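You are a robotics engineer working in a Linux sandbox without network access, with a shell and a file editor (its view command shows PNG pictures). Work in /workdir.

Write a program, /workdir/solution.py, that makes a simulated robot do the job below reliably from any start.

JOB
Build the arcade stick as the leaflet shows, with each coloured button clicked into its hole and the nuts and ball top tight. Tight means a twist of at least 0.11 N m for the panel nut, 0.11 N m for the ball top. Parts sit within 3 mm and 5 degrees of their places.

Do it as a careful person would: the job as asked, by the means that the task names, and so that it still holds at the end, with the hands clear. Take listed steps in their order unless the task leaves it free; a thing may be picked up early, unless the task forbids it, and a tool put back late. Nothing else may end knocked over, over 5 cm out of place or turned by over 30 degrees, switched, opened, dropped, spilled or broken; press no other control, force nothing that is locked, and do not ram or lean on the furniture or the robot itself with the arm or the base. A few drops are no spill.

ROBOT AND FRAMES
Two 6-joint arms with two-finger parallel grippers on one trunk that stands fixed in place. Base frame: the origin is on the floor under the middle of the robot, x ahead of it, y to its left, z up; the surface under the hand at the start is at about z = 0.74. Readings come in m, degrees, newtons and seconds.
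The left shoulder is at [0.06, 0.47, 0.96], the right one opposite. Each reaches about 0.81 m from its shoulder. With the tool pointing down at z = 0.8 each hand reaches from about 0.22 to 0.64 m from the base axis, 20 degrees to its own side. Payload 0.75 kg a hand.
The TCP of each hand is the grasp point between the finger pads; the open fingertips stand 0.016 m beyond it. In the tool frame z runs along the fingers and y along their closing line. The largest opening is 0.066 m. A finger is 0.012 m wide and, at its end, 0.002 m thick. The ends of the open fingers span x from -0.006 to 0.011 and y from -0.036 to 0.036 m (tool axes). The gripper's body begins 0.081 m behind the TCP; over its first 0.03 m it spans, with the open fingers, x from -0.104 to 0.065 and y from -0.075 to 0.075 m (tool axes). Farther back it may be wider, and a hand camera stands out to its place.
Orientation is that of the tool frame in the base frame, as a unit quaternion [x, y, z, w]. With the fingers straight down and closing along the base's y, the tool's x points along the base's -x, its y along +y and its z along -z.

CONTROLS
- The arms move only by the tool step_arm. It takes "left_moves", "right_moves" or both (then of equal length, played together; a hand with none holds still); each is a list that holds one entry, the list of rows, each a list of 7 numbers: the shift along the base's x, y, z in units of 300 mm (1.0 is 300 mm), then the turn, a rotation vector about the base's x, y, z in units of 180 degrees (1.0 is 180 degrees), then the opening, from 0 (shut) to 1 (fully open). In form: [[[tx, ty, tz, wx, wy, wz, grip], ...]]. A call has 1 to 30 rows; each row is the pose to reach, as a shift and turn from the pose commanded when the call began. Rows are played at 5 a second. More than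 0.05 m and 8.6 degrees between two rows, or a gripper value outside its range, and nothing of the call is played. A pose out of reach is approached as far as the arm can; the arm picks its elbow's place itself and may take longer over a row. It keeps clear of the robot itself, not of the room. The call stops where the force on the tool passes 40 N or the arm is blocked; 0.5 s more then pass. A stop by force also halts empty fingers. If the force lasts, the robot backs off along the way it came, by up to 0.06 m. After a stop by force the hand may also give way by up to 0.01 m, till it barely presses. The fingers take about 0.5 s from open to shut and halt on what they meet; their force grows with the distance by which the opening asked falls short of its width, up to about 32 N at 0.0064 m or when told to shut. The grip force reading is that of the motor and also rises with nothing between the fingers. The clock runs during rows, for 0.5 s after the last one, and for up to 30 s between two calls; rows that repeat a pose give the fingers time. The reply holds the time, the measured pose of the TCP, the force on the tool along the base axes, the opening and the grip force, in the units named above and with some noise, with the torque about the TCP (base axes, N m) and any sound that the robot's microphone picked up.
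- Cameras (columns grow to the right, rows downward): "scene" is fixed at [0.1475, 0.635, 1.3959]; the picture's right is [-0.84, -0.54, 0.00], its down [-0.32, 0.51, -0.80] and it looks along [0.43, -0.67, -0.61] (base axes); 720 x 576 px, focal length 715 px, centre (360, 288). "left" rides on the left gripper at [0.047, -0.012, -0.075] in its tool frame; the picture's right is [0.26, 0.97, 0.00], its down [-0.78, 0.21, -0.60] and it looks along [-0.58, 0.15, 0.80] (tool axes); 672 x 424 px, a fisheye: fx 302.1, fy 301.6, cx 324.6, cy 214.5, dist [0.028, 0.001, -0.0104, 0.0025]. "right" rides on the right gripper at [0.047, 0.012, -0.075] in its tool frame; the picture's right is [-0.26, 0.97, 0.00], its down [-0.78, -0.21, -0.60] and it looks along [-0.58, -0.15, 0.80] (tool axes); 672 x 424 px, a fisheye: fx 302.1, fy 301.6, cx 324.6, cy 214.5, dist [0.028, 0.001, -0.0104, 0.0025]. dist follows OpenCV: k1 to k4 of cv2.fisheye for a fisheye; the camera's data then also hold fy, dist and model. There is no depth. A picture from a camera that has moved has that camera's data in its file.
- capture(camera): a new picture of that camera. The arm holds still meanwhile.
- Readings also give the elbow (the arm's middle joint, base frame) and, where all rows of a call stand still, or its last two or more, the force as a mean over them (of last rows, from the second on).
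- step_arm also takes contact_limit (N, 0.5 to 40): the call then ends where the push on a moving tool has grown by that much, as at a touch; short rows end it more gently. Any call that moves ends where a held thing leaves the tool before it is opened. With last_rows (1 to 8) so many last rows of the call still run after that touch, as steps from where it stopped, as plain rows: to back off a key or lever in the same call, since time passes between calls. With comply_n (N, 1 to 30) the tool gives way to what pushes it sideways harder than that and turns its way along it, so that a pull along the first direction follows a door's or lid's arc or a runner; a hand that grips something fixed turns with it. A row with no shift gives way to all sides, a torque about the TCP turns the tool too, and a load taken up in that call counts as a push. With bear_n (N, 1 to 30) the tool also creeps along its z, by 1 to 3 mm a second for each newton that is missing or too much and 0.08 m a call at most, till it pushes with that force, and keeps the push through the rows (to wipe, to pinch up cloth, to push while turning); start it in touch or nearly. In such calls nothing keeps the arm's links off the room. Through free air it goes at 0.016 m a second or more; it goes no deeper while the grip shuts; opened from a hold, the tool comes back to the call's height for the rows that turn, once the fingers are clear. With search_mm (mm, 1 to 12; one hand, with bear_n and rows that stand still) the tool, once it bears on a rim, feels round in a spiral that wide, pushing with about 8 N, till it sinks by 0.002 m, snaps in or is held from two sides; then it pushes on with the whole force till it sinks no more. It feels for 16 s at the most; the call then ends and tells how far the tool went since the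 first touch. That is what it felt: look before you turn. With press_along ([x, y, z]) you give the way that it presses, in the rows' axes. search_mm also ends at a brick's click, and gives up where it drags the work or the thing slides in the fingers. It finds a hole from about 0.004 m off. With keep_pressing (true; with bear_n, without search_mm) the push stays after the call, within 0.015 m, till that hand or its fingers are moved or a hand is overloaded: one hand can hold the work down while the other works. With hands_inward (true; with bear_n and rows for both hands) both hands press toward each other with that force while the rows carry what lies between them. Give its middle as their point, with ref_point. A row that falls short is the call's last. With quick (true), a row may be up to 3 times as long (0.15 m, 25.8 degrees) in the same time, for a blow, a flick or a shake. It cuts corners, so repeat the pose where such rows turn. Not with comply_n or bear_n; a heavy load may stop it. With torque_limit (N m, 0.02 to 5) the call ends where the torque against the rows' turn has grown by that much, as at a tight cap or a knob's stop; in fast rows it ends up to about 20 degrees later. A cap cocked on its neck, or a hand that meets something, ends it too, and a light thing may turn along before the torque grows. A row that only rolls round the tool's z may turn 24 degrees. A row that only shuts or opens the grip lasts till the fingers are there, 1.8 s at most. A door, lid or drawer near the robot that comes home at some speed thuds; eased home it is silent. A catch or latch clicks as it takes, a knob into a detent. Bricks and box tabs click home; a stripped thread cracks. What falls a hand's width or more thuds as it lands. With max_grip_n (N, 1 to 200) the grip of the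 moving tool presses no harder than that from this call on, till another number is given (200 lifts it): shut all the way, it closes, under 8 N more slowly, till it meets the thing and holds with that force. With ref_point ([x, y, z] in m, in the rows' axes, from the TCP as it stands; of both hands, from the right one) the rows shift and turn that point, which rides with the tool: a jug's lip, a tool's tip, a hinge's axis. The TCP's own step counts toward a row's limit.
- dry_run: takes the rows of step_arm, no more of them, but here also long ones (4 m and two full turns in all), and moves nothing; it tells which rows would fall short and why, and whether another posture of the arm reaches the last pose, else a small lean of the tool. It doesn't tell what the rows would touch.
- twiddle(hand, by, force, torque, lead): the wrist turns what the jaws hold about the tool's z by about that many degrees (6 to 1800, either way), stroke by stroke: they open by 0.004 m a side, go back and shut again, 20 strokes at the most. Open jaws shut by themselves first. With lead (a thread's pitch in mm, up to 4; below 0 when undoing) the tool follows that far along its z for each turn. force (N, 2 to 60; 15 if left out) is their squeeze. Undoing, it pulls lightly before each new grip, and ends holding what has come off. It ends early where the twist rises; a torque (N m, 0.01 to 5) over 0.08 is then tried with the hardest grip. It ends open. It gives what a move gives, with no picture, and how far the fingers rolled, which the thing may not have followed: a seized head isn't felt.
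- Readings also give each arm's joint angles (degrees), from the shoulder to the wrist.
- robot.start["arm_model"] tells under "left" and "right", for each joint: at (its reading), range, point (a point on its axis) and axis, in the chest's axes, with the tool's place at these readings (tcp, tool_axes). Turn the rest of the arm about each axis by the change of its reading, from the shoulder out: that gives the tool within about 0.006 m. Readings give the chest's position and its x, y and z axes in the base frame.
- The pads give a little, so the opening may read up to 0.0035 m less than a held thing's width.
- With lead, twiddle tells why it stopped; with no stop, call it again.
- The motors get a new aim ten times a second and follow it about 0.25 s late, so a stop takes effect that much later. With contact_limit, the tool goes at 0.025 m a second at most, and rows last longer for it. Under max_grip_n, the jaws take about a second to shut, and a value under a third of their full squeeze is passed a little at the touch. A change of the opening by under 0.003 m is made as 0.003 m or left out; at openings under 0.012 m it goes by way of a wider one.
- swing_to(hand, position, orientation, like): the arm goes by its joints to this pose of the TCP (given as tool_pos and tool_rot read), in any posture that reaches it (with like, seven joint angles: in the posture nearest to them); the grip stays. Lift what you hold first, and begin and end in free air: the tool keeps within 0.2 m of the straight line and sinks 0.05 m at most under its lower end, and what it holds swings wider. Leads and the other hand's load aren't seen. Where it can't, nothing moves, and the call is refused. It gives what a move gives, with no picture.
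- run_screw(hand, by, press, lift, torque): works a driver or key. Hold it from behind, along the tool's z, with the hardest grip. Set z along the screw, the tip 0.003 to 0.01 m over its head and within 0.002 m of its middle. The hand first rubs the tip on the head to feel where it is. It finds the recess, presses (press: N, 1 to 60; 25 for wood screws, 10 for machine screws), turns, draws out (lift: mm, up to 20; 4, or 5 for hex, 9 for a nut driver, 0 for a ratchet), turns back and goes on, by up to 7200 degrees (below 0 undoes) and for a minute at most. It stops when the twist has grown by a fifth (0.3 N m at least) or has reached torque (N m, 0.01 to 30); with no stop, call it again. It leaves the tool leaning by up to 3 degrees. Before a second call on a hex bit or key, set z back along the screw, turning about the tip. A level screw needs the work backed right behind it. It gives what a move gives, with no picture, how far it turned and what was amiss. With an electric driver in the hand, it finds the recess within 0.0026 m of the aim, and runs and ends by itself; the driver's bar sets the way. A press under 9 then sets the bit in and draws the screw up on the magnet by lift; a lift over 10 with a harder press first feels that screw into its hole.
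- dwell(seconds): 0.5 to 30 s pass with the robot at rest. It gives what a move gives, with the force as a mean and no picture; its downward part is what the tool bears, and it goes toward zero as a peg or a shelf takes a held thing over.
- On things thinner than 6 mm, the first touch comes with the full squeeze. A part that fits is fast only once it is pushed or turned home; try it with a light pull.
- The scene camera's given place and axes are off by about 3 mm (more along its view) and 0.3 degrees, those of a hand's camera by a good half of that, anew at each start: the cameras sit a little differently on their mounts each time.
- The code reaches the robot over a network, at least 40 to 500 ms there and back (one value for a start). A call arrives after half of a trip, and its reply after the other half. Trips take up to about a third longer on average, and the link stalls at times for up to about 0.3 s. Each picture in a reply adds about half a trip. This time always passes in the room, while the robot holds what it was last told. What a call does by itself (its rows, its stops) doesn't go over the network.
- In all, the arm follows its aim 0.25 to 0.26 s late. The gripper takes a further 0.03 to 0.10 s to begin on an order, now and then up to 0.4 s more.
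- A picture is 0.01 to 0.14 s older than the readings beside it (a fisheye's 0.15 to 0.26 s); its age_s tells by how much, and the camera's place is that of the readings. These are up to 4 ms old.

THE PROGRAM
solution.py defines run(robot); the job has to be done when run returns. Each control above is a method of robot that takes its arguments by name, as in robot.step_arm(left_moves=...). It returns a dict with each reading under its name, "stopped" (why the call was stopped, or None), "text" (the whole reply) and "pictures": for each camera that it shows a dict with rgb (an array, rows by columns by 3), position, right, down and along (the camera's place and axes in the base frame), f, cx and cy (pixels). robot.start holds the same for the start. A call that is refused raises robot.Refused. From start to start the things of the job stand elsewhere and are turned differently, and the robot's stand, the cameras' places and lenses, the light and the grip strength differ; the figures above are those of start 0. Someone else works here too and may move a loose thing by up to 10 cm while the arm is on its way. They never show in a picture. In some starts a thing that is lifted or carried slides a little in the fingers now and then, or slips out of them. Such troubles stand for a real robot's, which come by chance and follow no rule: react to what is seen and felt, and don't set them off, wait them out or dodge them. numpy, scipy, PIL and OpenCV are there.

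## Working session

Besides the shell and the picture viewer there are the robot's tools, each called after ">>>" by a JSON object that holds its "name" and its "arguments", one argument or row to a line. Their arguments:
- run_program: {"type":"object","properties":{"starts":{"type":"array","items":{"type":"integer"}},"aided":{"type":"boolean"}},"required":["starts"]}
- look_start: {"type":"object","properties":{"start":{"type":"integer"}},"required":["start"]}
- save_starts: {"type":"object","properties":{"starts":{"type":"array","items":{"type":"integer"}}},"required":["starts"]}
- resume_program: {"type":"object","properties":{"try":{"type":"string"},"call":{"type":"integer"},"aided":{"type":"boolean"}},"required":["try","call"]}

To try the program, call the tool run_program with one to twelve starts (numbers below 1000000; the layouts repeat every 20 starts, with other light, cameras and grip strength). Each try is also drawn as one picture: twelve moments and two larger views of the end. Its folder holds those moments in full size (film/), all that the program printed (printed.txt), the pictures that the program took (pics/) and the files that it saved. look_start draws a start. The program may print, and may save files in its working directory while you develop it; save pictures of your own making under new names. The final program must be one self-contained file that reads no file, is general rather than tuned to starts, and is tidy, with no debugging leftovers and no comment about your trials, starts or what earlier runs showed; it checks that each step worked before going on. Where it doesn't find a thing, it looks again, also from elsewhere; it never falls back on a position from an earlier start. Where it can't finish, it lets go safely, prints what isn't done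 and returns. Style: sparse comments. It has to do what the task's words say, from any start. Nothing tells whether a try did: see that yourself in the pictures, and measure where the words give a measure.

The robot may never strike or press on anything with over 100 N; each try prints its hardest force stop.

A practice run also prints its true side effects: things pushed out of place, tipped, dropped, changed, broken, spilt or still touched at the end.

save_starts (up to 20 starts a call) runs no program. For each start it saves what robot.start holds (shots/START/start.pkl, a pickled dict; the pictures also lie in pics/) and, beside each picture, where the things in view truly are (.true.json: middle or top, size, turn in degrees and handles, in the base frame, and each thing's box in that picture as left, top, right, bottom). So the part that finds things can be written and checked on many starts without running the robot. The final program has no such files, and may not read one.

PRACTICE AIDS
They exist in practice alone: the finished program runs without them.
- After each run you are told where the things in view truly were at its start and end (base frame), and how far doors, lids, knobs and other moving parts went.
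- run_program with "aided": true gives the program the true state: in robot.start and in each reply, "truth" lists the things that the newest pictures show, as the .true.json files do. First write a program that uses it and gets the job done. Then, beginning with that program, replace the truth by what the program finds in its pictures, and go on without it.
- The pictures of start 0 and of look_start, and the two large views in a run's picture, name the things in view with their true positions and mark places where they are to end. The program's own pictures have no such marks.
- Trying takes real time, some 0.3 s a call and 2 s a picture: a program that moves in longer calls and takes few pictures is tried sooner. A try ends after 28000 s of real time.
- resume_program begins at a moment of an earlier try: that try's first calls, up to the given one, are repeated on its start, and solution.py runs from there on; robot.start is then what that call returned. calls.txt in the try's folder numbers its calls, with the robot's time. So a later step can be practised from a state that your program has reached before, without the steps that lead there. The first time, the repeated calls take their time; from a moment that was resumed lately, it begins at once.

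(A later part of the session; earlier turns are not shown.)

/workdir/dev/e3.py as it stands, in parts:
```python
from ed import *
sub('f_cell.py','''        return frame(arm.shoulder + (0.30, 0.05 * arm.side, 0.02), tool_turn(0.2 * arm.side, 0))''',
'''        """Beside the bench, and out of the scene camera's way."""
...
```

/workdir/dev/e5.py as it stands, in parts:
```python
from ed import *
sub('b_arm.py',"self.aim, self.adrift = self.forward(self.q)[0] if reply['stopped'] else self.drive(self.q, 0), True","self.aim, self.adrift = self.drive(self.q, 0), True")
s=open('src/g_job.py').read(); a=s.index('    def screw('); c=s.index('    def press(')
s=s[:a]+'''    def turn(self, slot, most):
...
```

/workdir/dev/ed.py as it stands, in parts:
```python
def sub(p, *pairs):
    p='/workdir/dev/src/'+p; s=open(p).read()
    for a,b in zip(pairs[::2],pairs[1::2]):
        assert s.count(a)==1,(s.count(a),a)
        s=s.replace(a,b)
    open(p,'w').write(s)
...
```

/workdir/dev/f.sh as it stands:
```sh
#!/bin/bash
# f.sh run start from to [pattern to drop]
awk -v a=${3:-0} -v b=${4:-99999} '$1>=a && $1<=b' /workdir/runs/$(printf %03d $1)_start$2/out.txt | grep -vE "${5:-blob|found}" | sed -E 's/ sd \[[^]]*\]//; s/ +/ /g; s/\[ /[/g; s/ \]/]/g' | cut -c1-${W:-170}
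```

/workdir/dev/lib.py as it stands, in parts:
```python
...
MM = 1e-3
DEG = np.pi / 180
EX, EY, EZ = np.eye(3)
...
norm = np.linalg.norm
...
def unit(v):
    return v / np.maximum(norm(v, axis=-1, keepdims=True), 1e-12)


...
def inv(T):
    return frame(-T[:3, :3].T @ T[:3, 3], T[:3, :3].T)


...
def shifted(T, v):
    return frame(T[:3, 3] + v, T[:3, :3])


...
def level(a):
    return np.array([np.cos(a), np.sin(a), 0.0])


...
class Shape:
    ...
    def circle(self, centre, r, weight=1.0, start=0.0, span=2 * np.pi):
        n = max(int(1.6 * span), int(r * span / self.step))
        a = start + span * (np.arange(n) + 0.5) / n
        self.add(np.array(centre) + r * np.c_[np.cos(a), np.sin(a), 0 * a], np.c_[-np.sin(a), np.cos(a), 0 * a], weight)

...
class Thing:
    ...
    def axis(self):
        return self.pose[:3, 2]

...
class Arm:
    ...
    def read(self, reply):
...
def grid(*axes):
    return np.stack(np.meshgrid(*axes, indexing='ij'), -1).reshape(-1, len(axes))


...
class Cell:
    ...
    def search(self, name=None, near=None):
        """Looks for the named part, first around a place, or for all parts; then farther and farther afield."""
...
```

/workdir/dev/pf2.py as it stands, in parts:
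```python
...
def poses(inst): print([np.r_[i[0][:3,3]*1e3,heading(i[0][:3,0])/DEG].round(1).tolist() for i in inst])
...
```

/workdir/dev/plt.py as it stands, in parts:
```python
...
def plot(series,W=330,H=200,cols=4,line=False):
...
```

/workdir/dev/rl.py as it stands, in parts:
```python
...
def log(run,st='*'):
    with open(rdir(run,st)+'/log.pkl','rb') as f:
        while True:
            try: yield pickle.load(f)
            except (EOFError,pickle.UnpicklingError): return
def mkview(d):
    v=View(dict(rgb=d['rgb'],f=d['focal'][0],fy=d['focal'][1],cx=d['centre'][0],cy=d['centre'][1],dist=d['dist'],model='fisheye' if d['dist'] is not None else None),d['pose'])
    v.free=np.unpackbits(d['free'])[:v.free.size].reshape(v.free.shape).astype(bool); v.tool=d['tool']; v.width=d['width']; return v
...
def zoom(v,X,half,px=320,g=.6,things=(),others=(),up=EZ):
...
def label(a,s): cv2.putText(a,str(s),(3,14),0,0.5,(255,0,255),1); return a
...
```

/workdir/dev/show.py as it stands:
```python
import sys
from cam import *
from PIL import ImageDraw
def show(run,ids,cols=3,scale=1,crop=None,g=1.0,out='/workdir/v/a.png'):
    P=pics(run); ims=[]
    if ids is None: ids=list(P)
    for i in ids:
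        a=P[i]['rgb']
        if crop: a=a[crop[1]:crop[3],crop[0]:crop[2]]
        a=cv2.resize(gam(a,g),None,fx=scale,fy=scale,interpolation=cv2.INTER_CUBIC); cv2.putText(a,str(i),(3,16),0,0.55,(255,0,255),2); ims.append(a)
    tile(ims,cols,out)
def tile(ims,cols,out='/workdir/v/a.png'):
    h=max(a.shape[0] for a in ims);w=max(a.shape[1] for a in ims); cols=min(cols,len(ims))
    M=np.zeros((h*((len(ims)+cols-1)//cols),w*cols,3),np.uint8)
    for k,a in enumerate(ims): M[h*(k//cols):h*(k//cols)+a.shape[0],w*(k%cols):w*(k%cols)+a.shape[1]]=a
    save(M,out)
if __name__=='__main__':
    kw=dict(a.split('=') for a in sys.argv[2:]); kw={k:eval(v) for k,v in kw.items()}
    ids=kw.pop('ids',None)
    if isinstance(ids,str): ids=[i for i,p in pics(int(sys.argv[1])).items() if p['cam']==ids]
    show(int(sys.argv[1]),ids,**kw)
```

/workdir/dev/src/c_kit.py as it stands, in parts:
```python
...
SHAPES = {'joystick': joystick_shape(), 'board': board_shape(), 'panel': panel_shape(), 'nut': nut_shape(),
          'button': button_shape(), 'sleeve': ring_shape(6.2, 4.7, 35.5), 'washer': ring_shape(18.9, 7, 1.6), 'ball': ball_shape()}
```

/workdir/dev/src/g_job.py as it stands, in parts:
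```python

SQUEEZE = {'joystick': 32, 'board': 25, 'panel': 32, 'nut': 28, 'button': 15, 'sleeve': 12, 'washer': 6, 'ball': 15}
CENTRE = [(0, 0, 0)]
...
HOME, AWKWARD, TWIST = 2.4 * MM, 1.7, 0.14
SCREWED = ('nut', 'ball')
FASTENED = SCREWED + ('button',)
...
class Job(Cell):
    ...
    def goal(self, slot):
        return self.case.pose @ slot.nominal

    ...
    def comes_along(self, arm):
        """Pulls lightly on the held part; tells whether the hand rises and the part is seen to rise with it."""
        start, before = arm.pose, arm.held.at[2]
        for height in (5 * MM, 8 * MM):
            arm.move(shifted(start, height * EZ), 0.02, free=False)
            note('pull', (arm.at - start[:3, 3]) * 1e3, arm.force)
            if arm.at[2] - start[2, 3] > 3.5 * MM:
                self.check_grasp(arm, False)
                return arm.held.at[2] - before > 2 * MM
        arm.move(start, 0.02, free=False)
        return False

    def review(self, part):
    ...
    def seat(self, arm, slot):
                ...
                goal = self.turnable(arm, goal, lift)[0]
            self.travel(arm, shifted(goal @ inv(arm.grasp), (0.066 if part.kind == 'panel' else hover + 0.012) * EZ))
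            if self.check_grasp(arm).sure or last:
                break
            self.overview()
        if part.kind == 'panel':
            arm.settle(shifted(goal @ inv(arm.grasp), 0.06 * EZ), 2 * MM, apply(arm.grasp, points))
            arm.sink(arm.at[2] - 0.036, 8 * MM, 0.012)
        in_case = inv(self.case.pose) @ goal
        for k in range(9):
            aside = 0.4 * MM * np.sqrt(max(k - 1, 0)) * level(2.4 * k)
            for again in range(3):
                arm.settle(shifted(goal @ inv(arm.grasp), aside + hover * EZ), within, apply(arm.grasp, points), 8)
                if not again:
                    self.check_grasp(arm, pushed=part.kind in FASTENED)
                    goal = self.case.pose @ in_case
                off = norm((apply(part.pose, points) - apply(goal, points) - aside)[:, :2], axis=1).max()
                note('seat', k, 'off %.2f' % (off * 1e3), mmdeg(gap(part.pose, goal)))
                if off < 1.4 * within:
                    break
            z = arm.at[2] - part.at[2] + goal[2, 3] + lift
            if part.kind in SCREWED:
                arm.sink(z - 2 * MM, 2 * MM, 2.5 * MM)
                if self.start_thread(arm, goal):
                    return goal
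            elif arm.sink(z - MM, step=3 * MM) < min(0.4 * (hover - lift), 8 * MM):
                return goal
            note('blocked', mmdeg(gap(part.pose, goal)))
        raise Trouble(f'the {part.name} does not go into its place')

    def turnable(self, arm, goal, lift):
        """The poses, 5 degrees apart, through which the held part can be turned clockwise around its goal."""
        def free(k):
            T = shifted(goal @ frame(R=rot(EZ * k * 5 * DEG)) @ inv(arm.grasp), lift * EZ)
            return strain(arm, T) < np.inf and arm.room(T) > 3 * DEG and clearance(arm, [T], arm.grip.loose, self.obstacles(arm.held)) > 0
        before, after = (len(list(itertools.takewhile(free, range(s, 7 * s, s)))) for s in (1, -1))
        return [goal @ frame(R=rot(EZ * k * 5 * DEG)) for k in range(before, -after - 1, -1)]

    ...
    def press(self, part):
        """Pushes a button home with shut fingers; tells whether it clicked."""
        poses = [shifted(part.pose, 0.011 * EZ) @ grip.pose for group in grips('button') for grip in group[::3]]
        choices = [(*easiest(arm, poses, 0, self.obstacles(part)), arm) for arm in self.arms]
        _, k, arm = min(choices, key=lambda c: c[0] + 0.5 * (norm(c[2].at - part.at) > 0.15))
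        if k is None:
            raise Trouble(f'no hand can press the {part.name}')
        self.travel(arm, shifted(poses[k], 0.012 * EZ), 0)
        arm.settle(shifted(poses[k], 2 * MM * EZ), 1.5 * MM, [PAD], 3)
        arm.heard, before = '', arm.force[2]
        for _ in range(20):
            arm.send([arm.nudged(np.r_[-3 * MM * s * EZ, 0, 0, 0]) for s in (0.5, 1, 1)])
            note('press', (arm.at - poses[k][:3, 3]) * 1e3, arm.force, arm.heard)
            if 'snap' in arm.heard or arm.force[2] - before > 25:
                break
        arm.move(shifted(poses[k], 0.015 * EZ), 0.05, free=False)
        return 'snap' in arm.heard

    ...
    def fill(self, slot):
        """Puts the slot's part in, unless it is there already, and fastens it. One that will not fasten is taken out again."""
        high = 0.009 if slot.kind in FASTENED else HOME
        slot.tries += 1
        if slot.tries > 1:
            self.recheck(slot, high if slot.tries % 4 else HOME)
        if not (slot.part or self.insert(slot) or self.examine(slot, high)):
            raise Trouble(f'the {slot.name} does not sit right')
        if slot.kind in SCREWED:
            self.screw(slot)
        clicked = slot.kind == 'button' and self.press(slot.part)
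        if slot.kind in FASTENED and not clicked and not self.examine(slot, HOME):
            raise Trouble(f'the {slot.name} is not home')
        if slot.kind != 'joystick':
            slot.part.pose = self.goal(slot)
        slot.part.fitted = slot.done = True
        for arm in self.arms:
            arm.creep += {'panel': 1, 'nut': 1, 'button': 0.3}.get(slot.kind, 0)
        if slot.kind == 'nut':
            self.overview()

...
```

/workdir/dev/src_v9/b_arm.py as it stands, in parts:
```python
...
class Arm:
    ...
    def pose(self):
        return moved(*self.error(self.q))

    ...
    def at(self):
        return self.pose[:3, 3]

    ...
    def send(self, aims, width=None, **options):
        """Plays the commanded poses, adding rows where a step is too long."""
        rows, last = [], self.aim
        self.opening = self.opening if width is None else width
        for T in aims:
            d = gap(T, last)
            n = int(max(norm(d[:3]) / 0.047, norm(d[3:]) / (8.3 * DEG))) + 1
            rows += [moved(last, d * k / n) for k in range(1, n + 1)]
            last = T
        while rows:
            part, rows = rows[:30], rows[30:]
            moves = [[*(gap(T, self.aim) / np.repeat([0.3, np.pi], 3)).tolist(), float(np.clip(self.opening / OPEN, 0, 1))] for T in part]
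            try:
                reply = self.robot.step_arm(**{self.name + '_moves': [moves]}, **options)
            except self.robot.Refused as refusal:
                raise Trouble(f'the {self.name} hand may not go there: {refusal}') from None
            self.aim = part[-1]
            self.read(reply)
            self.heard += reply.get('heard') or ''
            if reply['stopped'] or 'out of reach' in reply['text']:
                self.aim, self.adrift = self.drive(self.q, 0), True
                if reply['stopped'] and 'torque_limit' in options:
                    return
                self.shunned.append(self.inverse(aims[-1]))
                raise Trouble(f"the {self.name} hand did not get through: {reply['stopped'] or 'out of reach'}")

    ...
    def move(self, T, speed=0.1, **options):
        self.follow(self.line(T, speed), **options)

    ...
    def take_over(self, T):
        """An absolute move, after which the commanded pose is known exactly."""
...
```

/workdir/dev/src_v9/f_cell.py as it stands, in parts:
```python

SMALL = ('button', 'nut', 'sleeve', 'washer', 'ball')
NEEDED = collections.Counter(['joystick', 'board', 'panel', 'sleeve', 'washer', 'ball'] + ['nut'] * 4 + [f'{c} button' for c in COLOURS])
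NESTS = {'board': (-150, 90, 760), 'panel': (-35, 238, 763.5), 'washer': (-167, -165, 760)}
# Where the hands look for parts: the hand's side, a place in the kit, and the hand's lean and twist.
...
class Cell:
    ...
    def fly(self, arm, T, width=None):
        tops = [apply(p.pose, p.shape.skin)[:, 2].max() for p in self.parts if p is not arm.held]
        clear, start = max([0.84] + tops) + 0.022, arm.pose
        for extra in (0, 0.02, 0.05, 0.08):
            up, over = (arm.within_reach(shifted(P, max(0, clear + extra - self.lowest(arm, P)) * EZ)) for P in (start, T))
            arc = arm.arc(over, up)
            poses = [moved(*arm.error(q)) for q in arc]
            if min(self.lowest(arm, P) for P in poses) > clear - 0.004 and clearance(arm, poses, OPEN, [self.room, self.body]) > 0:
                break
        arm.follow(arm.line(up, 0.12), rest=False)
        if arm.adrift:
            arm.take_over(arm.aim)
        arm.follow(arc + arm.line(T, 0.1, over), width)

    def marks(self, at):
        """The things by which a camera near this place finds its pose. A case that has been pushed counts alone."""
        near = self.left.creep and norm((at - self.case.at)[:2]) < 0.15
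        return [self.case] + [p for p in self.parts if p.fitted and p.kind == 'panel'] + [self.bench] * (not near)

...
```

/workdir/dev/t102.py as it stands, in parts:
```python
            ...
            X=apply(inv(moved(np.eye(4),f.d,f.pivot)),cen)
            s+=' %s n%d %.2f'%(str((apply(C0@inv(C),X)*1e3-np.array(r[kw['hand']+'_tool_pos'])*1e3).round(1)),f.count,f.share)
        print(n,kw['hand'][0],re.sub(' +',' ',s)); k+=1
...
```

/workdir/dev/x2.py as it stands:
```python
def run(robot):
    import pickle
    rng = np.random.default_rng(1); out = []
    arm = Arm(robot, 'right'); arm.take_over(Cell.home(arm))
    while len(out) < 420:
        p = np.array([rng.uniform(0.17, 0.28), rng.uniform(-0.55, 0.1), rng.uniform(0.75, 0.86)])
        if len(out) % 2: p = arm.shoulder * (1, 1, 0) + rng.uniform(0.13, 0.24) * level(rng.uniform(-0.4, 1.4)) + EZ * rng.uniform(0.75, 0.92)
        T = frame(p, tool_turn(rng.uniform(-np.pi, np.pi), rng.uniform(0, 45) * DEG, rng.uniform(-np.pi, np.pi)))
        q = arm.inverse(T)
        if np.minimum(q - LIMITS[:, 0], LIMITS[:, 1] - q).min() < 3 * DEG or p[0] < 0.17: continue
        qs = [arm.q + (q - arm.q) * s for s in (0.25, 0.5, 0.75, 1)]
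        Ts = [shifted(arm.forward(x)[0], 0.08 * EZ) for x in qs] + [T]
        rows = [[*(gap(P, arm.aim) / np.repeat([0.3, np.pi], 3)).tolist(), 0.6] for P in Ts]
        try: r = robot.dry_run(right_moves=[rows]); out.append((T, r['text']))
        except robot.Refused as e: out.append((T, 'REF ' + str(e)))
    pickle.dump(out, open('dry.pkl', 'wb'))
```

```bash
cd /workdir/dev; cat ../runs/04[0-3]*/out.txt | grep " settle " | python3 -c "
import sys,re,numpy as np
m=[]
for l in sys.stdin:
    v=np.array(re.search(r'\[([^\]]*)\]',l).group(1).split(),float); m.append(np.linalg.norm(v[:3]))
m=np.array(m); print(len(m),np.histogram(m,[0,2,4,6,8,10,12,15,20,50])[0])"; grep -h " press " ../runs/04[0-3]*/out.txt | grep snap | python3 -c "
import sys,re,numpy as np
F=np.array([np.array(re.findall(r'\[([^\]]*)\]',l)[1].split(),float) for l in sys.stdin]); print(len(F), np.percentile(F[:,2],[0,50,90,100]), np.percentile(np.linalg.norm(F,axis=1),[0,50,90,100]))"
grep -h " press " ../runs/04[0-3]*/out.txt | python3 -c "
import sys,re,numpy as np
last=None;P=[]
for l in sys.stdin:
    F=np.array(re.findall(r'\[([^\]]*)\]',l)[1].split(),float)
    if 'snap' in l and last is not None: P.append(last)
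    last=None if 'snap' in l else F
P=np.array(P); print(len(P), np.percentile(P[:,2],[0,50,90,97,100]), np.percentile(np.linalg.norm(P,axis=1),[0,50,90,97,100]))"
```

```text
5255 [3489 1407  184   48   23    6    5   20   73]
120 [ 7.2  13.25 15.71 18.4 ] [ 7.30821456 14.69775618 17.72666825 22.25848153]
120 [ 5.8   11.5   13.1   13.758 15.6  ] [ 6.48459713 12.62494123 15.62093933 17.29176735 17.77104386]
```

```bash
cd /workdir/dev; W=130 ./f.sh 43 130 1329 1600 'blob|found|settle|truth|scene|stroke|shut|pick|sink' | grep -E "rests|turned|pull|TROUBLE|sits|slid|seat|blocked|SLOT|>>" | head -60; W=130 ./f.sh 43 135 1900 1941 'blob|found|truth|scene|stroke|shut|pick' | head -60
```

```text
1329 sits [-1.29 -1.37 0.82 0.05 -1.75 80.]
1329 SLOT ball [2.46 70.14] clock 3184.3 real 1946 cpu 156 mem 406
1364 slid [-0.14 -2.83 0. 0. -0. -0.38] [-5.89 -3.91 0. 0. 0. 0.24]
1364 seat 0 off 2.98 [-0.23 2.97 11.55 0.02 -0.05 0.77]
1372 seat 0 off 0.63 [-0.19 0.6 12.98 0.06 0.21 0.]
1377 seat 0 off 0.27 [-0.13 -0.23 11.76 -0.02 -0.15 0.11]
1380 rests [0.71 0.04 6.59 0.16 -0.24 -0.03]
1381 turned 7 [-2.25 -0.41 0.39 0.34 0.35 -0.24] [-3.4 -3.7 0.5]
1382 pull [-1.58 -1.14 0.37] [4.7 5.4 -0.1]
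1383 pull [-2.14 -0.26 6.2] [1. 2.6 0.1]
1385 blocked [-2.2 -5.58 11.84 0.22 0.58 -0.3]
1394 seat 1 off 4.57 [-4.42 1.16 8.95 -0.86 1.99 2.73]
1402 seat 1 off 0.27 [0.18 -0.2 12.49 0.18 -0.22 0.09]
1406 rests [1.53 0.95 6.12 0.58 -0.34 -0.07]
1407 turned 7 [-2.13 2.27 0.17 0.57 0.25 -0.45] [6.1 8.5 3.3]
1408 pull [-0.83 -0.76 0.37] [7. 9. 1.8]
1409 pull [-1.76 -0.04 7.05] [3. 4.1 -0.3]
1411 blocked [0.43 -1.97 12.09 0.77 -1.65 -1.74]
1420 slid [-0.42 -2.17 0. 0. -0. -0.27] [-6.65 -6.09 0. 0. 0. -0.04]
1420 seat 2 off 4.88 [-2.62 3.69 11.88 0.64 1.48 3.]
1428 seat 2 off 1.71 [-1.65 -0.67 9.55 -0.29 0.14 0.08]
1434 seat 2 off 0.34 [0.34 -0.54 11.26 0.05 -0.01 0.]
1438 rests [1.7 0.99 5.58 0.62 -0.15 -0.15]
1439 turned 7 [-1.99 -0.05 1.34 0.59 0.12 -0.2] [-0.7 -0.5 0.5]
1440 pull [-2.05 -0.34 1.55] [4.6 6.1 -0.7]
1441 pull [-2.44 -0.75 0.93] [2.8 3.3 -1.6]
1444 >> step_arm None ['heard: thud']
1445 slid [1.48 6.3 -0. 0. -0. 0.52] [-4.56 0.25 0. 0. 0. 0.48]
1458 TROUBLE the ball does not sit right
1462 SLOT ball [2.38 69.98] clock 3459.1 real 2099 cpu 161 mem 406
1900 sink [-134.38 -255.07 777.17] lag 1.8 [0.3 0.7 2.4]
1901 sink [-134.54 -255.25 775.34] lag 1.2 [1.5 0.5 1.3]
1904 look right [-142.36 -253.66 814.9] innov [-0.4 -0.37 -0.21 -0.02 -0.02 0.12] n 122 sh 0.83 
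1904 refit ball [-6.1 -0.51 1.52 -0.06 0.01 -0.14] n 60 sh 0.96 -> [-140.37 -258.69 790.23]
1908 look right [2.38 68.24 872.76] innov [-0.58 -2.3 -1.12 -0.1 -0.11 -0.08] n 96 sh 0.83 
1908 refit ball [-0.02 -0.02 -0.16 0. 0. 0.] n 61 sh 0.75 -> [0.87 70.33 846.62]
1909 settle 0 [-10.47 0.23 6.63 -0.68 -3.05 2.38] [-9.32 -0.1 6.54]
1910 look right [5.57 67.73 869.12] innov [-0.55 -1.34 0.3 0.06 -0.26 -0.09] n 97 sh 0.84 
1910 slid [0.55 1.34 -0. -0. 0. 0.09] [-7.8 4.17 0. 0. 0. -0.43]
1910 refit ball [-0. -0.07 0.11 -0. -0. 0.] n 60 sh 0.75 -> [4.16 72.1 844.37]
1910 seat 0 off 8.88 [8.78 -1.3 5.57 0.67 3.05 -2.47]
1911 settle 0 [-9.95 0.65 3.28 -0.23 -2.11 2.36] [-9.21 0.52 3.24]
1912 settle 1 [9.1 -8.79 9.56 -0.39 -1.64 -0.57] [9.85 -8.95 9.51]
1912 seat 0 off 13.30 [-9.85 8.95 2.49 0.39 1.64 0.57]
1913 settle 0 [0.82 -2.84 6.49 -0.44 -1.6 0.49] [1.48 -3.04 6.44]
1914 settle 1 [0.21 2.63 6.08 0.72 -1.36 0.38] [0.77 2.94 6.11]
1915 settle 2 [1.88 -3.59 6.28 -0.27 -1.35 0.28] [2.44 -3.71 6.25]
1916 settle 3 [-0.51 0.99 6.83 0.11 -1.37 0.21] [0.07 1.03 6.82]
1917 settle 4 [2.69 -0.48 5.87 0.13 -1.61 0.08] [3.38 -0.42 5.86]
1918 settle 5 [-4.57 3.47 5.95 0.36 -1.41 0.71] [-4.01 3.62 5.96]
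1919 settle 6 [-1.58 0.38 6.03 0.21 -1.44 0.56] [-0.99 0.46 6.03]
1920 settle 7 [-4.15 0.31 6.11 -0.31 -1.74 0.84] [-3.46 0.17 6.07]
1920 seat 0 off 3.46 [3.46 -0.17 5.93 0.31 1.74 -0.84]
1921 sink [-0.28 68.86 869.48] lag 2.4 [7.2 5.5 7.1]
1921 rests [3.47 -0.24 5.9 0.58 1.52 -0.72]
1922 turned 7 [2.15 4.06 0.44 1.11 -0.2 -0.6] [2.6 3.7 2.5]
1923 pull [0.78 1.47 3.45] [1.9 2.4 0.7]
1924 pull [-0.42 1.41 2.8] [-1.8 -1.4 0.3]
1928 look right [-1.4 78.71 889.13] innov [-6.17 2.76 -1.09 0.29 0.12 -0.25] n 72 sh 0.98 
1928 slid [6.17 -2.76 0. -0. -0. 0.25] [-1.3 1.38 0. 0. 0. -0.18]
1928 refit ball [-0.45 0.49 3.74 0. -0. -0.] n 83 sh 0.17 -> [1.12 71.12 848.04]
1934 look left [-24.3 72.13 921.36] innov [4.65 -1.42 -0.15 -0.12 -0.48 0.41] n 130 sh 0.70 
1938 look left [-10.15 73.63 925.31] innov [2.39 -0.11 -0.19 -0.02 -0.2 0.01] n 150 sh 0.68 
1941 look left [4.32 96.78 922.18] innov [0.88 -0.71 1.13 0.1 -0.27 -0.01] n 123 sh 0.72 
1941 refit ball [-0.14 -0.26 -1.64 0. -0. -0.] n 168 sh 0.16 -> [1.43 70.37 842.66]
1941 TROUBLE the ball does not sit right
```

```bash
cd /workdir/dev; cat > t104.py <<'E'
from rl import *
import sys
run,st=map(int,sys.argv[1:3]); calls=list(map(int,sys.argv[3:])); ims=[]; v=None
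for t,n,kw in log(run,st):
    if n>max(calls): break
    if n in calls and t=='look': v=mkview(kw['view']); L=kw
    if n in calls and t=='refit':
        b=Thing(kw['kind'],SHAPES[kw['kind']],kw['pose']); pan=[Thing('panel',SHAPES['panel'],p[1]) for p in L['parts'] if p[0]=='panel']
        ims.append(label(zoom(v,b.middle-.005*EZ,.032,380,things=[b]+pan),n))
tile(ims,4)
E
python3 t104.py 43 133 1075 1083 1093 1100 1114 1120 1135 1213
for s in 120 123 130 131 133 135 137 139; do awk '/SLOT/{k=$4=="button"?"button":$3; first=1} /blocked/{n[k]++; if(first){f[k]++; first=0}} END{for(k in n) printf "%s %d/%d  ",k,f[k],n[k]; print ""}' ../runs/043_start$s/out.txt; done
```

```text
board 1/1  panel 1/1  button 4/10  
button 3/6  
ball 1/2  button 3/7  sleeve 1/2  
button 4/6  
washer 1/6  panel 1/1  button 2/10  
joystick 1/3  ball 4/36  button 5/29  sleeve 1/1  
washer 1/3  nut 1/1  panel 1/1  button 3/4  
button 4/4  
```

View /workdir/v/a.png

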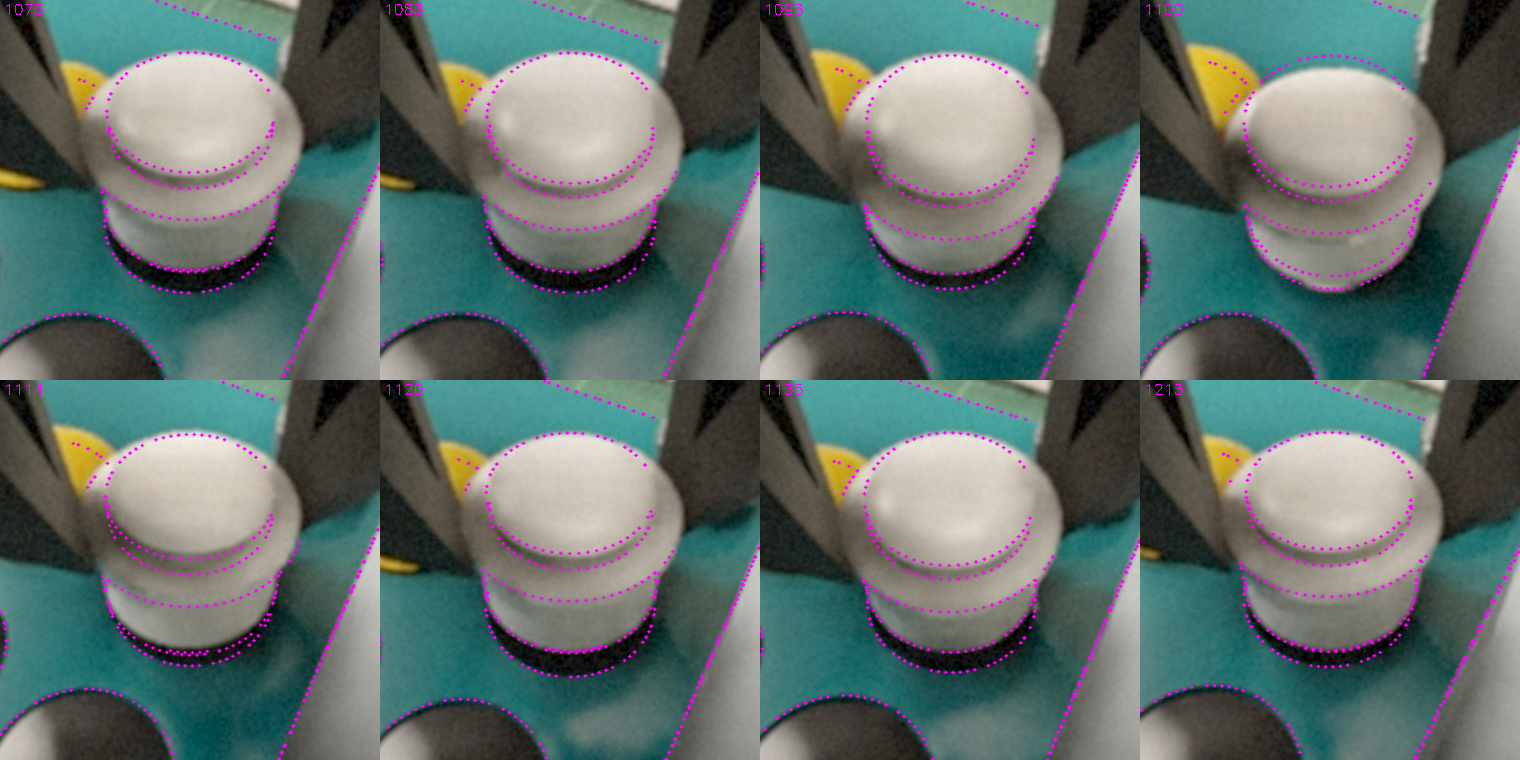

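```bash
cd /workdir/dev; cat > t105.py <<'E'
from rl import *
import re,sys,matplotlib; matplotlib.use('Agg'); import matplotlib.pyplot as plt
vec=lambda l,k=0: np.array(re.findall(r'\[([^\]]*)\]',l)[k].split(),float)
R=[]
for d in sorted(sum((glob.glob(f'/workdir/runs/{int(r):03d}_*') for r in sys.argv[1:]),[])):
    run,st=re.findall(r'(\d+)_start(\d+)',d)[0]; L=open(d+'/out.txt').read().split('\n'); tools={}; poses={}
    for t,n,kw in log(int(run),st):
        if t=='look': tools[n]=kw['view']['tool']; kit=kw['kit']
        if t=='call' and kw['name']=='step_arm':
            h='right' if 'right_moves' in kw['kw'] else 'left'; poses[n]=np.array(kw['reply'][h+'_tool_pos'])*1e3
    but=False
    for i,l in enumerate(L):
        w=l.split()
        if len(w)<2: continue
        if w[1]=='SLOT': but='button' in l
        if w[1]=='look': T=tools[int(w[0])]
        if but and w[1]=='seat' and L[i+1].split()[1]=='sink':
            g=vec(l); off=g[:3]+np.cross(g[3:]*DEG,7.8*EZ); n=int(w[0]); n=max(k for k in poses if k<=n); j=i+1; tr=[off]
            while L[j].split()[1]=='sink': tr.append(off+poses[int(L[j].split()[0])]-poses[n]); j+=1
            tr=np.array(tr); tr[:,2]-=7.8*0; blocked=L[j].split()[1]=='blocked'
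            zs=tr[:,2]-7.8; k=np.argmax(zs<15.7) if (zs<15.7).any() else len(zs)-1; k=max(k,1)
            o=tr[k-1] if blocked else tr[k-1]+(tr[k]-tr[k-1])*np.clip((zs[k-1]-15.2)/max(zs[k-1]-zs[k],1e-3),0,1)
            ey=unit(T[:3,1]*(1,1,0)); ex=np.cross(ey,-EZ)
            R.append((o@ex,o@ey,blocked,int(w[2]),int(st),zs[-1],np.linalg.norm(g[3:5]),off@ex,off@ey))
R=np.array(R); R=R[np.abs(R[:,:2]).max(1)<2.5]; print(len(R),R[:,2].mean(),R[R[:,3]==0,2].mean())
f,A=plt.subplots(1,3,figsize=(15,5))
for a,(i,j) in zip(A,((0,1),(7,8))):
  for b,c in ((0,'g'),(1,'r')):
    for first,m in ((1,'o'),(0,'x')): s=R[(R[:,2]==b)&((R[:,3]==0)==first)]; a.plot(s[:,i],s[:,j],c+m)
  a.axis('equal'); a.grid()
A[2].hist([R[R[:,2]==0,5],R[R[:,2]==1,5]],30,color=['g','r'])
plt.savefig('/workdir/v/a.png',dpi=80)
E
python3 t105.py 43 40
```

```text
Traceback (most recent call last):
  File "/workdir/dev/t105.py", line 2, in <module>
    import re,sys,matplotlib; matplotlib.use('Agg'); import matplotlib.pyplot as plt
    ^^^^^^^^^^^^^^^^^^^^^^^^
ModuleNotFoundError: No module named 'matplotlib'
```

View /workdir/v/a.png

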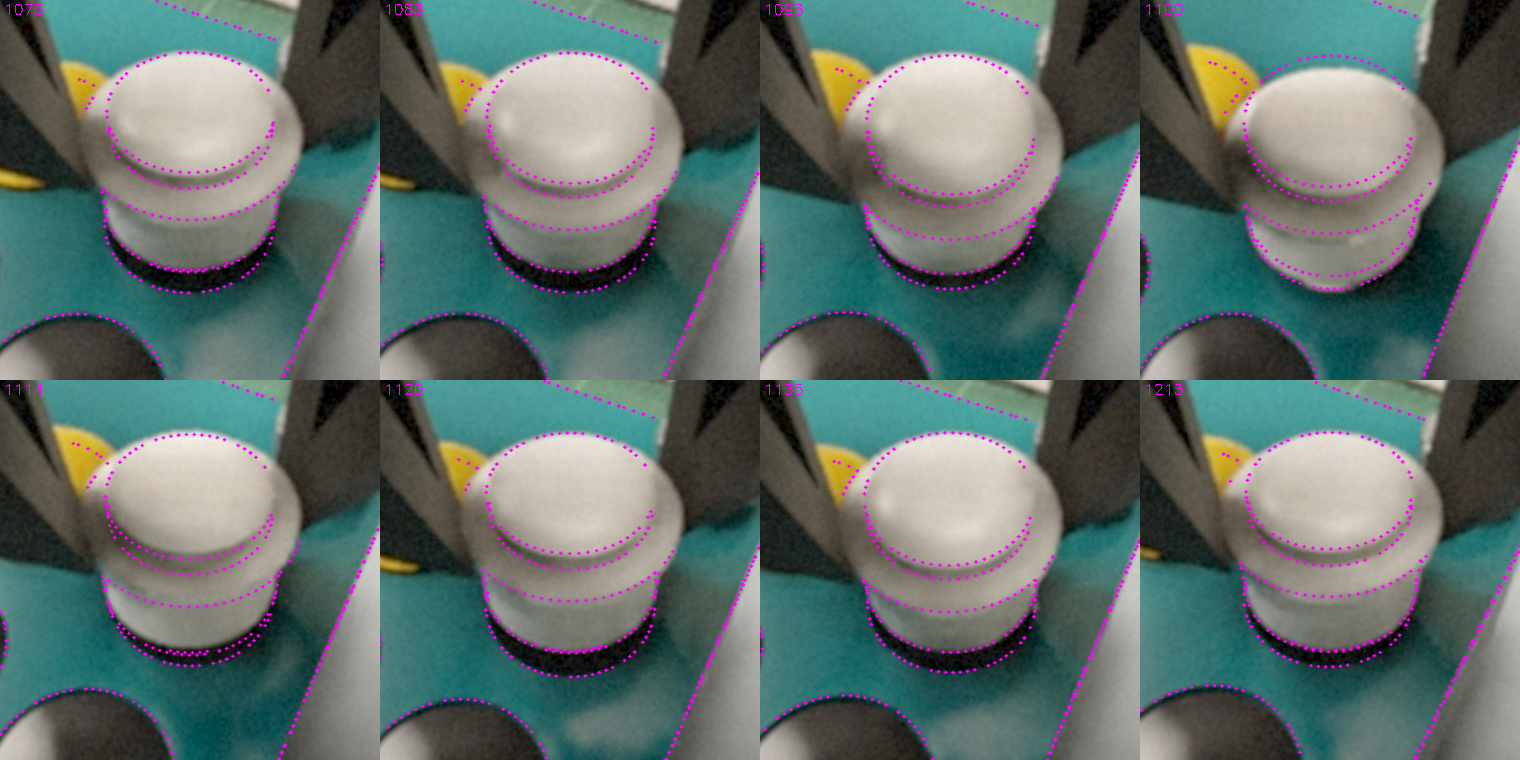

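```bash
cd /workdir/dev; python3 - <<'E'
s=open('t105.py').read()
s=s.replace("import re,sys,matplotlib; matplotlib.use('Agg'); import matplotlib.pyplot as plt","import re,sys")
s=s[:s.index('f,A=plt')]+'''
ims=[]
for i,j in ((0,1),(7,8)):
    a=np.full((400,400,3),255,np.uint8)
    for r in (.5,1,2): cv2.circle(a,(200,200),int(r*90),(180,180,180),1)
    for r in R: cv2.circle(a,(int(200+90*r[i]),int(200-90*r[j])),4,(255,0,0) if r[2] else (0,160,0),-1 if r[3]==0 else 1)
    ims.append(a)
tile(ims,2)
for b in (0,1): print(b,np.histogram(R[R[:,2]==b,5],np.arange(4,21))[0])
'''
open('t105.py','w').write(s)
E
python3 t105.py 43 40
```

```text
207 0.42028985507246375 0.3467741935483871
0 [0 0 0 0 0 0 0 0 0 0 0 0 0 0 0 0]
1 [ 2  3 15 36 20  9  2  0  0  0  0  0  0  0  0  0]
```

View /workdir/v/a.png

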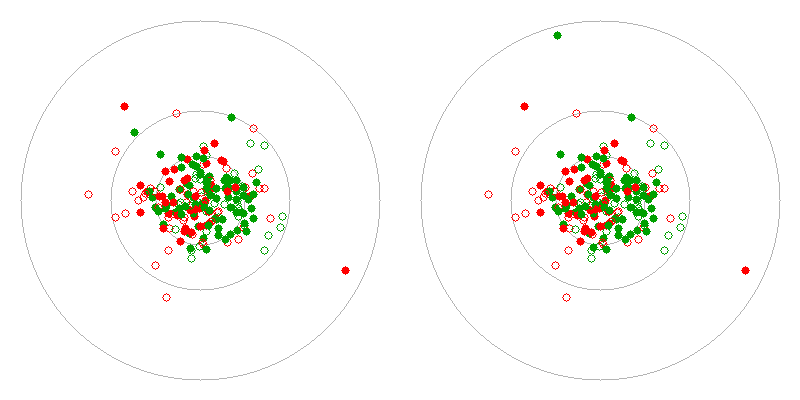

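```bash
cd /workdir/dev; sed -i 's/zs=tr\[:,2\]-7.8;/zs=tr[:,2];/' t105.py; cat >> t105.py <<'E'
print('drift',(R[:,:2]-R[:,7:9]).mean(0),(R[:,:2]-R[:,7:9]).std(0))
for i in (0,7,1,8):
    e=[-3,-.6,-.3,0,.3,.6,.9,3]; print(i,[(int(((R[:,i]>a)&(R[:,i]<=b)).sum()),round(float(R[(R[:,i]>a)&(R[:,i]<=b),2].mean()),2)) for a,b in zip(e,e[1:])])
E
python3 t105.py 43 40 2>/dev/null
```

```text
207 0.42028985507246375 0.3467741935483871
0 [ 6 61 31  9  8  2  2  0  0  0  0  0  0  0  0  0]
1 [ 0  0  0  0  0  0  0  0  2  3 20 33 19  8  2  0]
drift [-0.07 -0.18] [0.48 0.32]
0 [(38, 0.97), (25, 0.68), (44, 0.41), (46, 0.22), (28, 0.14), (17, 0.0), (9, 0.11)]
7 [(11, 1.0), (29, 0.59), (52, 0.44), (62, 0.37), (42, 0.21), (9, 0.33), (2, 0.5)]
1 [(23, 0.74), (45, 0.38), (77, 0.39), (49, 0.33), (9, 0.44), (2, 0.5), (2, 1.0)]
8 [(4, 0.75), (30, 0.43), (69, 0.41), (75, 0.39), (21, 0.48), (4, 0.5), (4, 0.5)]
```

View /workdir/v/a.png

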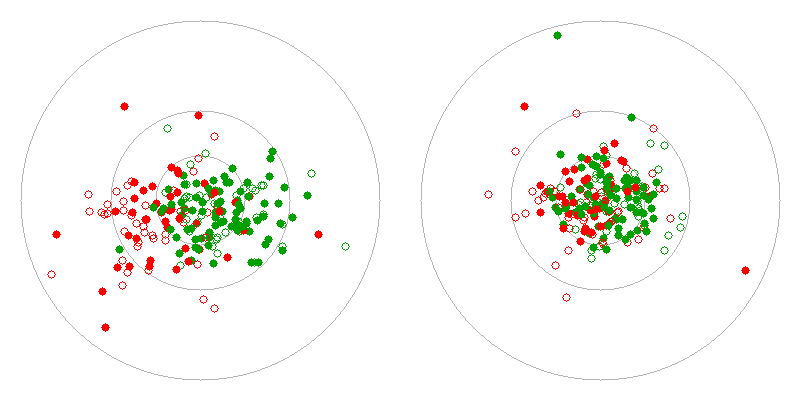

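```bash
cd /workdir/dev; cat > t106.py <<'E'
from rl import *
import re,sys
vec=lambda l,k=0: np.array(re.findall(r'\[([^\]]*)\]',l)[k].split(),float)
H={'button':(15.2,7.8),'washer':(34.3,0),'sleeve':(38,0),'nut':(7,0),'ball':(7,0),'joystick':(14,0),'board':(6,0)}; R={k:[] for k in H}
for d in sorted(sum((glob.glob(f'/workdir/runs/{int(r):03d}_*') for r in sys.argv[1:]),[])):
    run,st=re.findall(r'(\d+)_start(\d+)',d)[0]; L=open(d+'/out.txt').read().split('\n'); tools={}; poses={}
    for t,n,kw in log(int(run),st):
        if t=='look': tools[n]=kw['view']['tool']
        if t=='call' and kw['name']=='step_arm':
            h='right' if 'right_moves' in kw['kw'] else 'left'; poses[n]=np.array(kw['reply'][h+'_tool_pos'])*1e3
    kind=None
    for i,l in enumerate(L[:-30]):
        w=l.split()
        if len(w)<2: continue
        if w[1]=='SLOT': kind='button' if 'button' in l else w[2]
        if w[1]=='look': T=tools[int(w[0])]
        if kind in H and w[1]=='seat' and L[i+1].split()[1]=='sink':
            h,z0=H[kind]; g=vec(l); off=g[:3]+np.cross(g[3:]*DEG,z0*EZ); n=int(w[0])
            if n not in poses and n-1 not in poses: continue
            n=max(k for k in poses if k<=n); j=i+1; tr=[off]
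            while L[j].split()[1]=='sink': tr.append(off+poses[int(L[j].split()[0])]-poses[n]); j+=1
            while L[j].split()[1] in ('rests','turned','pull') or kind in('nut','ball') and L[j].split()[1] in ('look','refit','odd') : j+=1
            tr=np.array(tr); blocked=L[j].split()[1]=='blocked'
            zs=tr[:,2]; k=np.argmax(zs<h+.5) if (zs<h+.5).any() else len(zs)-1; k=max(k,1)
            o=tr[k-1] if blocked else tr[k-1]+(tr[k]-tr[k-1])*np.clip((zs[k-1]-h)/max(zs[k-1]-zs[k],1e-3),0,1)
            ey=unit(T[:3,1]*(1,1,0)); ex=np.cross(ey,-EZ)
            R[kind].append((o@ex,o@ey,blocked,int(w[2]),int(st),zs[-1],norm(off[:2])))
ims=[]
for kind,r in R.items():
    a=np.full((330,330,3),255,np.uint8); r=np.array(r).reshape(-1,7)
    for q in (.5,1,2): cv2.circle(a,(165,165),int(q*70),(180,180,180),1)
    for q in r: cv2.circle(a,(int(165+70*q[0]),int(165-70*q[1])),3,(255,0,0) if q[2] else (0,160,0),-1 if q[3]==0 else 1)
    ims.append(label(a,kind)); f=r[r[:,3]==0]; print(kind,len(r),len(f),'first blocked %.2f'%f[:,2].mean(),'max off ok %.1f'%r[r[:,2]==0,6].max())
tile(ims,4)
E
python3 t106.py 43 40 39 38 37 36 35 2>&1 | tail
```

```text
button 308 176 first blocked 0.35 max off ok 1.9
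washer 39 21 first blocked 0.43 max off ok 0.9
sleeve 27 21 first blocked 0.24 max off ok 1.9
nut 186 111 first blocked 0.14 max off ok 4.1
ball 81 27 first blocked 0.30 max off ok 3.5
joystick 84 36 first blocked 0.61 max off ok 1.4
board 30 28 first blocked 0.07 max off ok 0.9
```

View /workdir/v/a.png

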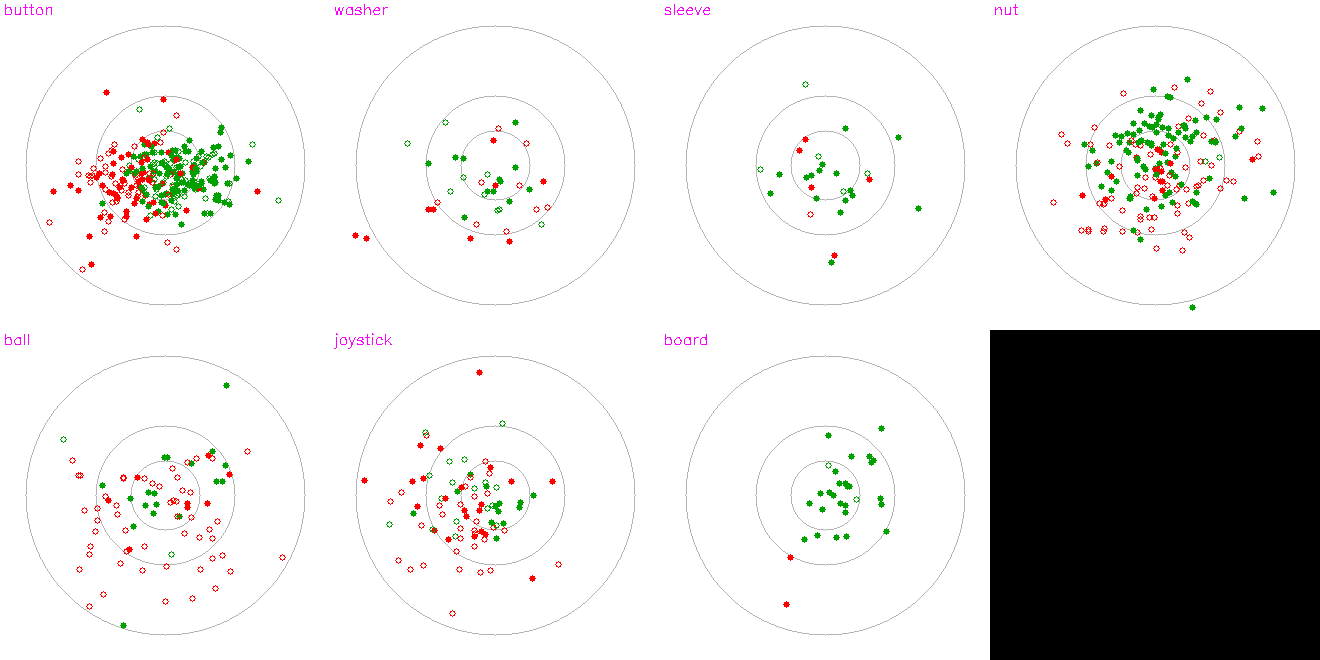

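```bash
cd /workdir/dev; python3 - <<'E'
import glob,re,numpy as np
for f in sorted(glob.glob('../runs/03[5-9]*/out.txt')+glob.glob('../runs/04*/out.txt')):
    kind=None; hits=[]
    for l in open(f):
        w=l.split()
        if len(w)>2 and w[1]=='SLOT': kind=w[2]
        if len(w)>2 and w[1]=='settle':
            v=np.array(re.search(r'\[([^\]]*)\]',l).group(1).split(),float)
            if np.linalg.norm(v[:3])>10.5: hits.append((w[0],kind,w[2],v[:3].round().tolist()))
    if hits: print(f[8:20],len(hits),hits[:3])
E
```

```text
039_start100 2 [('466', 'panel', '3', [3.0, -3.0, 25.0]), ('474', 'panel', '6', [1.0, -1.0, 12.0])]
039_start105 58 [('1385', 'nut', '0', [2.0, 3.0, 10.0]), ('1551', 'nut', '1', [0.0, 1.0, 11.0]), ('1576', 'nut', '5', [0.0, 2.0, 12.0])]
039_start113 3 [('1221', 'nut', '0', [-3.0, -2.0, -17.0]), ('1223', 'nut', '0', [-4.0, -4.0, -14.0]), ('1224', 'nut', '0', [-3.0, -2.0, -14.0])]
040_start100 1 [('391', 'panel', '2', [-3.0, 3.0, -14.0])]
040_start102 3 [('253', 'panel', '2', [1.0, -0.0, 11.0]), ('254', 'panel', '3', [1.0, -1.0, 13.0]), ('258', 'panel', '3', [1.0, -1.0, 14.0])]
043_start120 1 [('421', 'panel', '1', [1.0, -1.0, 13.0])]
043_start135 96 [('1098', 'yellow', '0', [-3.0, -5.0, -38.0]), ('1115', 'yellow', '0', [-2.0, -5.0, -32.0]), ('1117', 'yellow', '0', [1.0, -6.0, -30.0])]
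```

```bash
cd /workdir/dev; cp -r src src_v10; cat > /tmp/e.py <<'E'
from ed import *
sub('f_cell.py',
"""[p for p in self.parts if p.fitted and p.kind == 'panel'] + [self.bench] * (not near)""",
"""[p for p in self.parts if p.fitted and p.kind in LANDMARKS] + [self.bench] * (not near)""",
"""SMALL = ('button', 'nut', 'sleeve', 'washer', 'ball')
""","""SMALL = ('button', 'nut', 'sleeve', 'washer', 'ball')
LANDMARKS = ('panel', 'nut', 'button', 'sleeve')
""",
"""        if arm.adrift:
            arm.take_over(arm.aim)""","""        if arm.adrift or norm(arm.at - up[:3, 3]) > 0.015:
            arm.take_over(arm.aim)""")
sub('b_arm.py',
"""            self.heard += reply.get('heard') or ''
""","""            self.heard += reply.get('heard') or ''
            self.adrift |= norm(self.force) > 33
""")
sub('g_job.py',
"'button': 15, 'sleeve'","'button': 25, 'sleeve'",
"""        for height in (5 * MM, 8 * MM):
            arm.move(shifted(start, height * EZ), 0.02, free=False)""","""        for height in (5, 8, 11, 14):
            arm.move(shifted(start, height * MM * EZ), 0.02, free=False)""",
"""                return arm.held.at[2] - before > 2 * MM
""","""                return arm.held.at[2] - before > 2 * MM
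            if height > 5 and arm.force[2] < -6:
                break
""",
"""            aside = 0.4 * MM * np.sqrt(max(k - 1, 0)) * level(2.4 * k)
""","""            aside = 0.4 * MM * np.sqrt(max(k - 1, 0)) * level(2.4 * k) + parallax
""",
"""        in_case = inv(self.case.pose) @ goal
""","""        in_case = inv(self.case.pose) @ goal
        # A held button looks a little nearer to the camera than it is.
        parallax = 0.5 * MM * np.cross(EZ, arm.pose[:3, 1]) * (part.kind == 'button')
""",
"""            z = arm.at[2] - part.at[2] + goal[2, 3] + lift
            if part.kind in SCREWED:""","""            z = arm.at[2] - part.at[2] + goal[2, 3] + lift
            if off > 3 * MM:
                continue
            if part.kind in SCREWED:""",
"""(len(list(itertools.takewhile(free, range(s, 7 * s, s)))) for s in (1, -1))""",
"""(len(list(itertools.takewhile(free, ks))) for ks in (range(1, 7), range(-1, -16, -1)))""",
"""        arm.heard, before = '', arm.force[2]
""","""        arm.heard = ''
""",
"arm.force[2] - before > 25","norm(arm.force) > 25",
"high = 0.009 if slot.kind in FASTENED else HOME","high = {'button': 0.012, 'nut': 0.009, 'ball': 0.009}.get(slot.kind, HOME)")
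E
PYTHONPATH=. python3 /tmp/e.py; python3 -c "
import numpy as np
ey=np.array([0,1,0.]); print(np.cross(ey,[0,0,-1]), np.cross([0,0,1],ey))"; cat ed.py
```

```text
[-1.  0.  0.] [-1.  0.  0.]
def sub(p, *pairs):
    p='/workdir/dev/src/'+p; s=open(p).read()
    for a,b in zip(pairs[::2],pairs[1::2]):
        assert s.count(a)==1,(s.count(a),a)
        s=s.replace(a,b)
    open(p,'w').write(s)
def func(p,name,new):
    import re
    p='/workdir/dev/src/'+p; s=open(p).read()
    m=re.search(r'^( *)def '+name+r'\(.*?(?=^\1(?:def |@)|^\S|\Z)',s,re.S|re.M) if re.search(r'^ +def '+name+r'\(',s,re.M) else re.search(r'^()(?:def|class) '+name+r'[(:].*?\n(?=^\S|\Z)',s,re.S|re.M)
    tail=m.group(0)[len(m.group(0).rstrip('\n')):]
    open(p,'w').write(s[:m.start()]+new.strip('\n')+tail+s[m.end():] if new else s[:m.start()]+s[m.end():])
```

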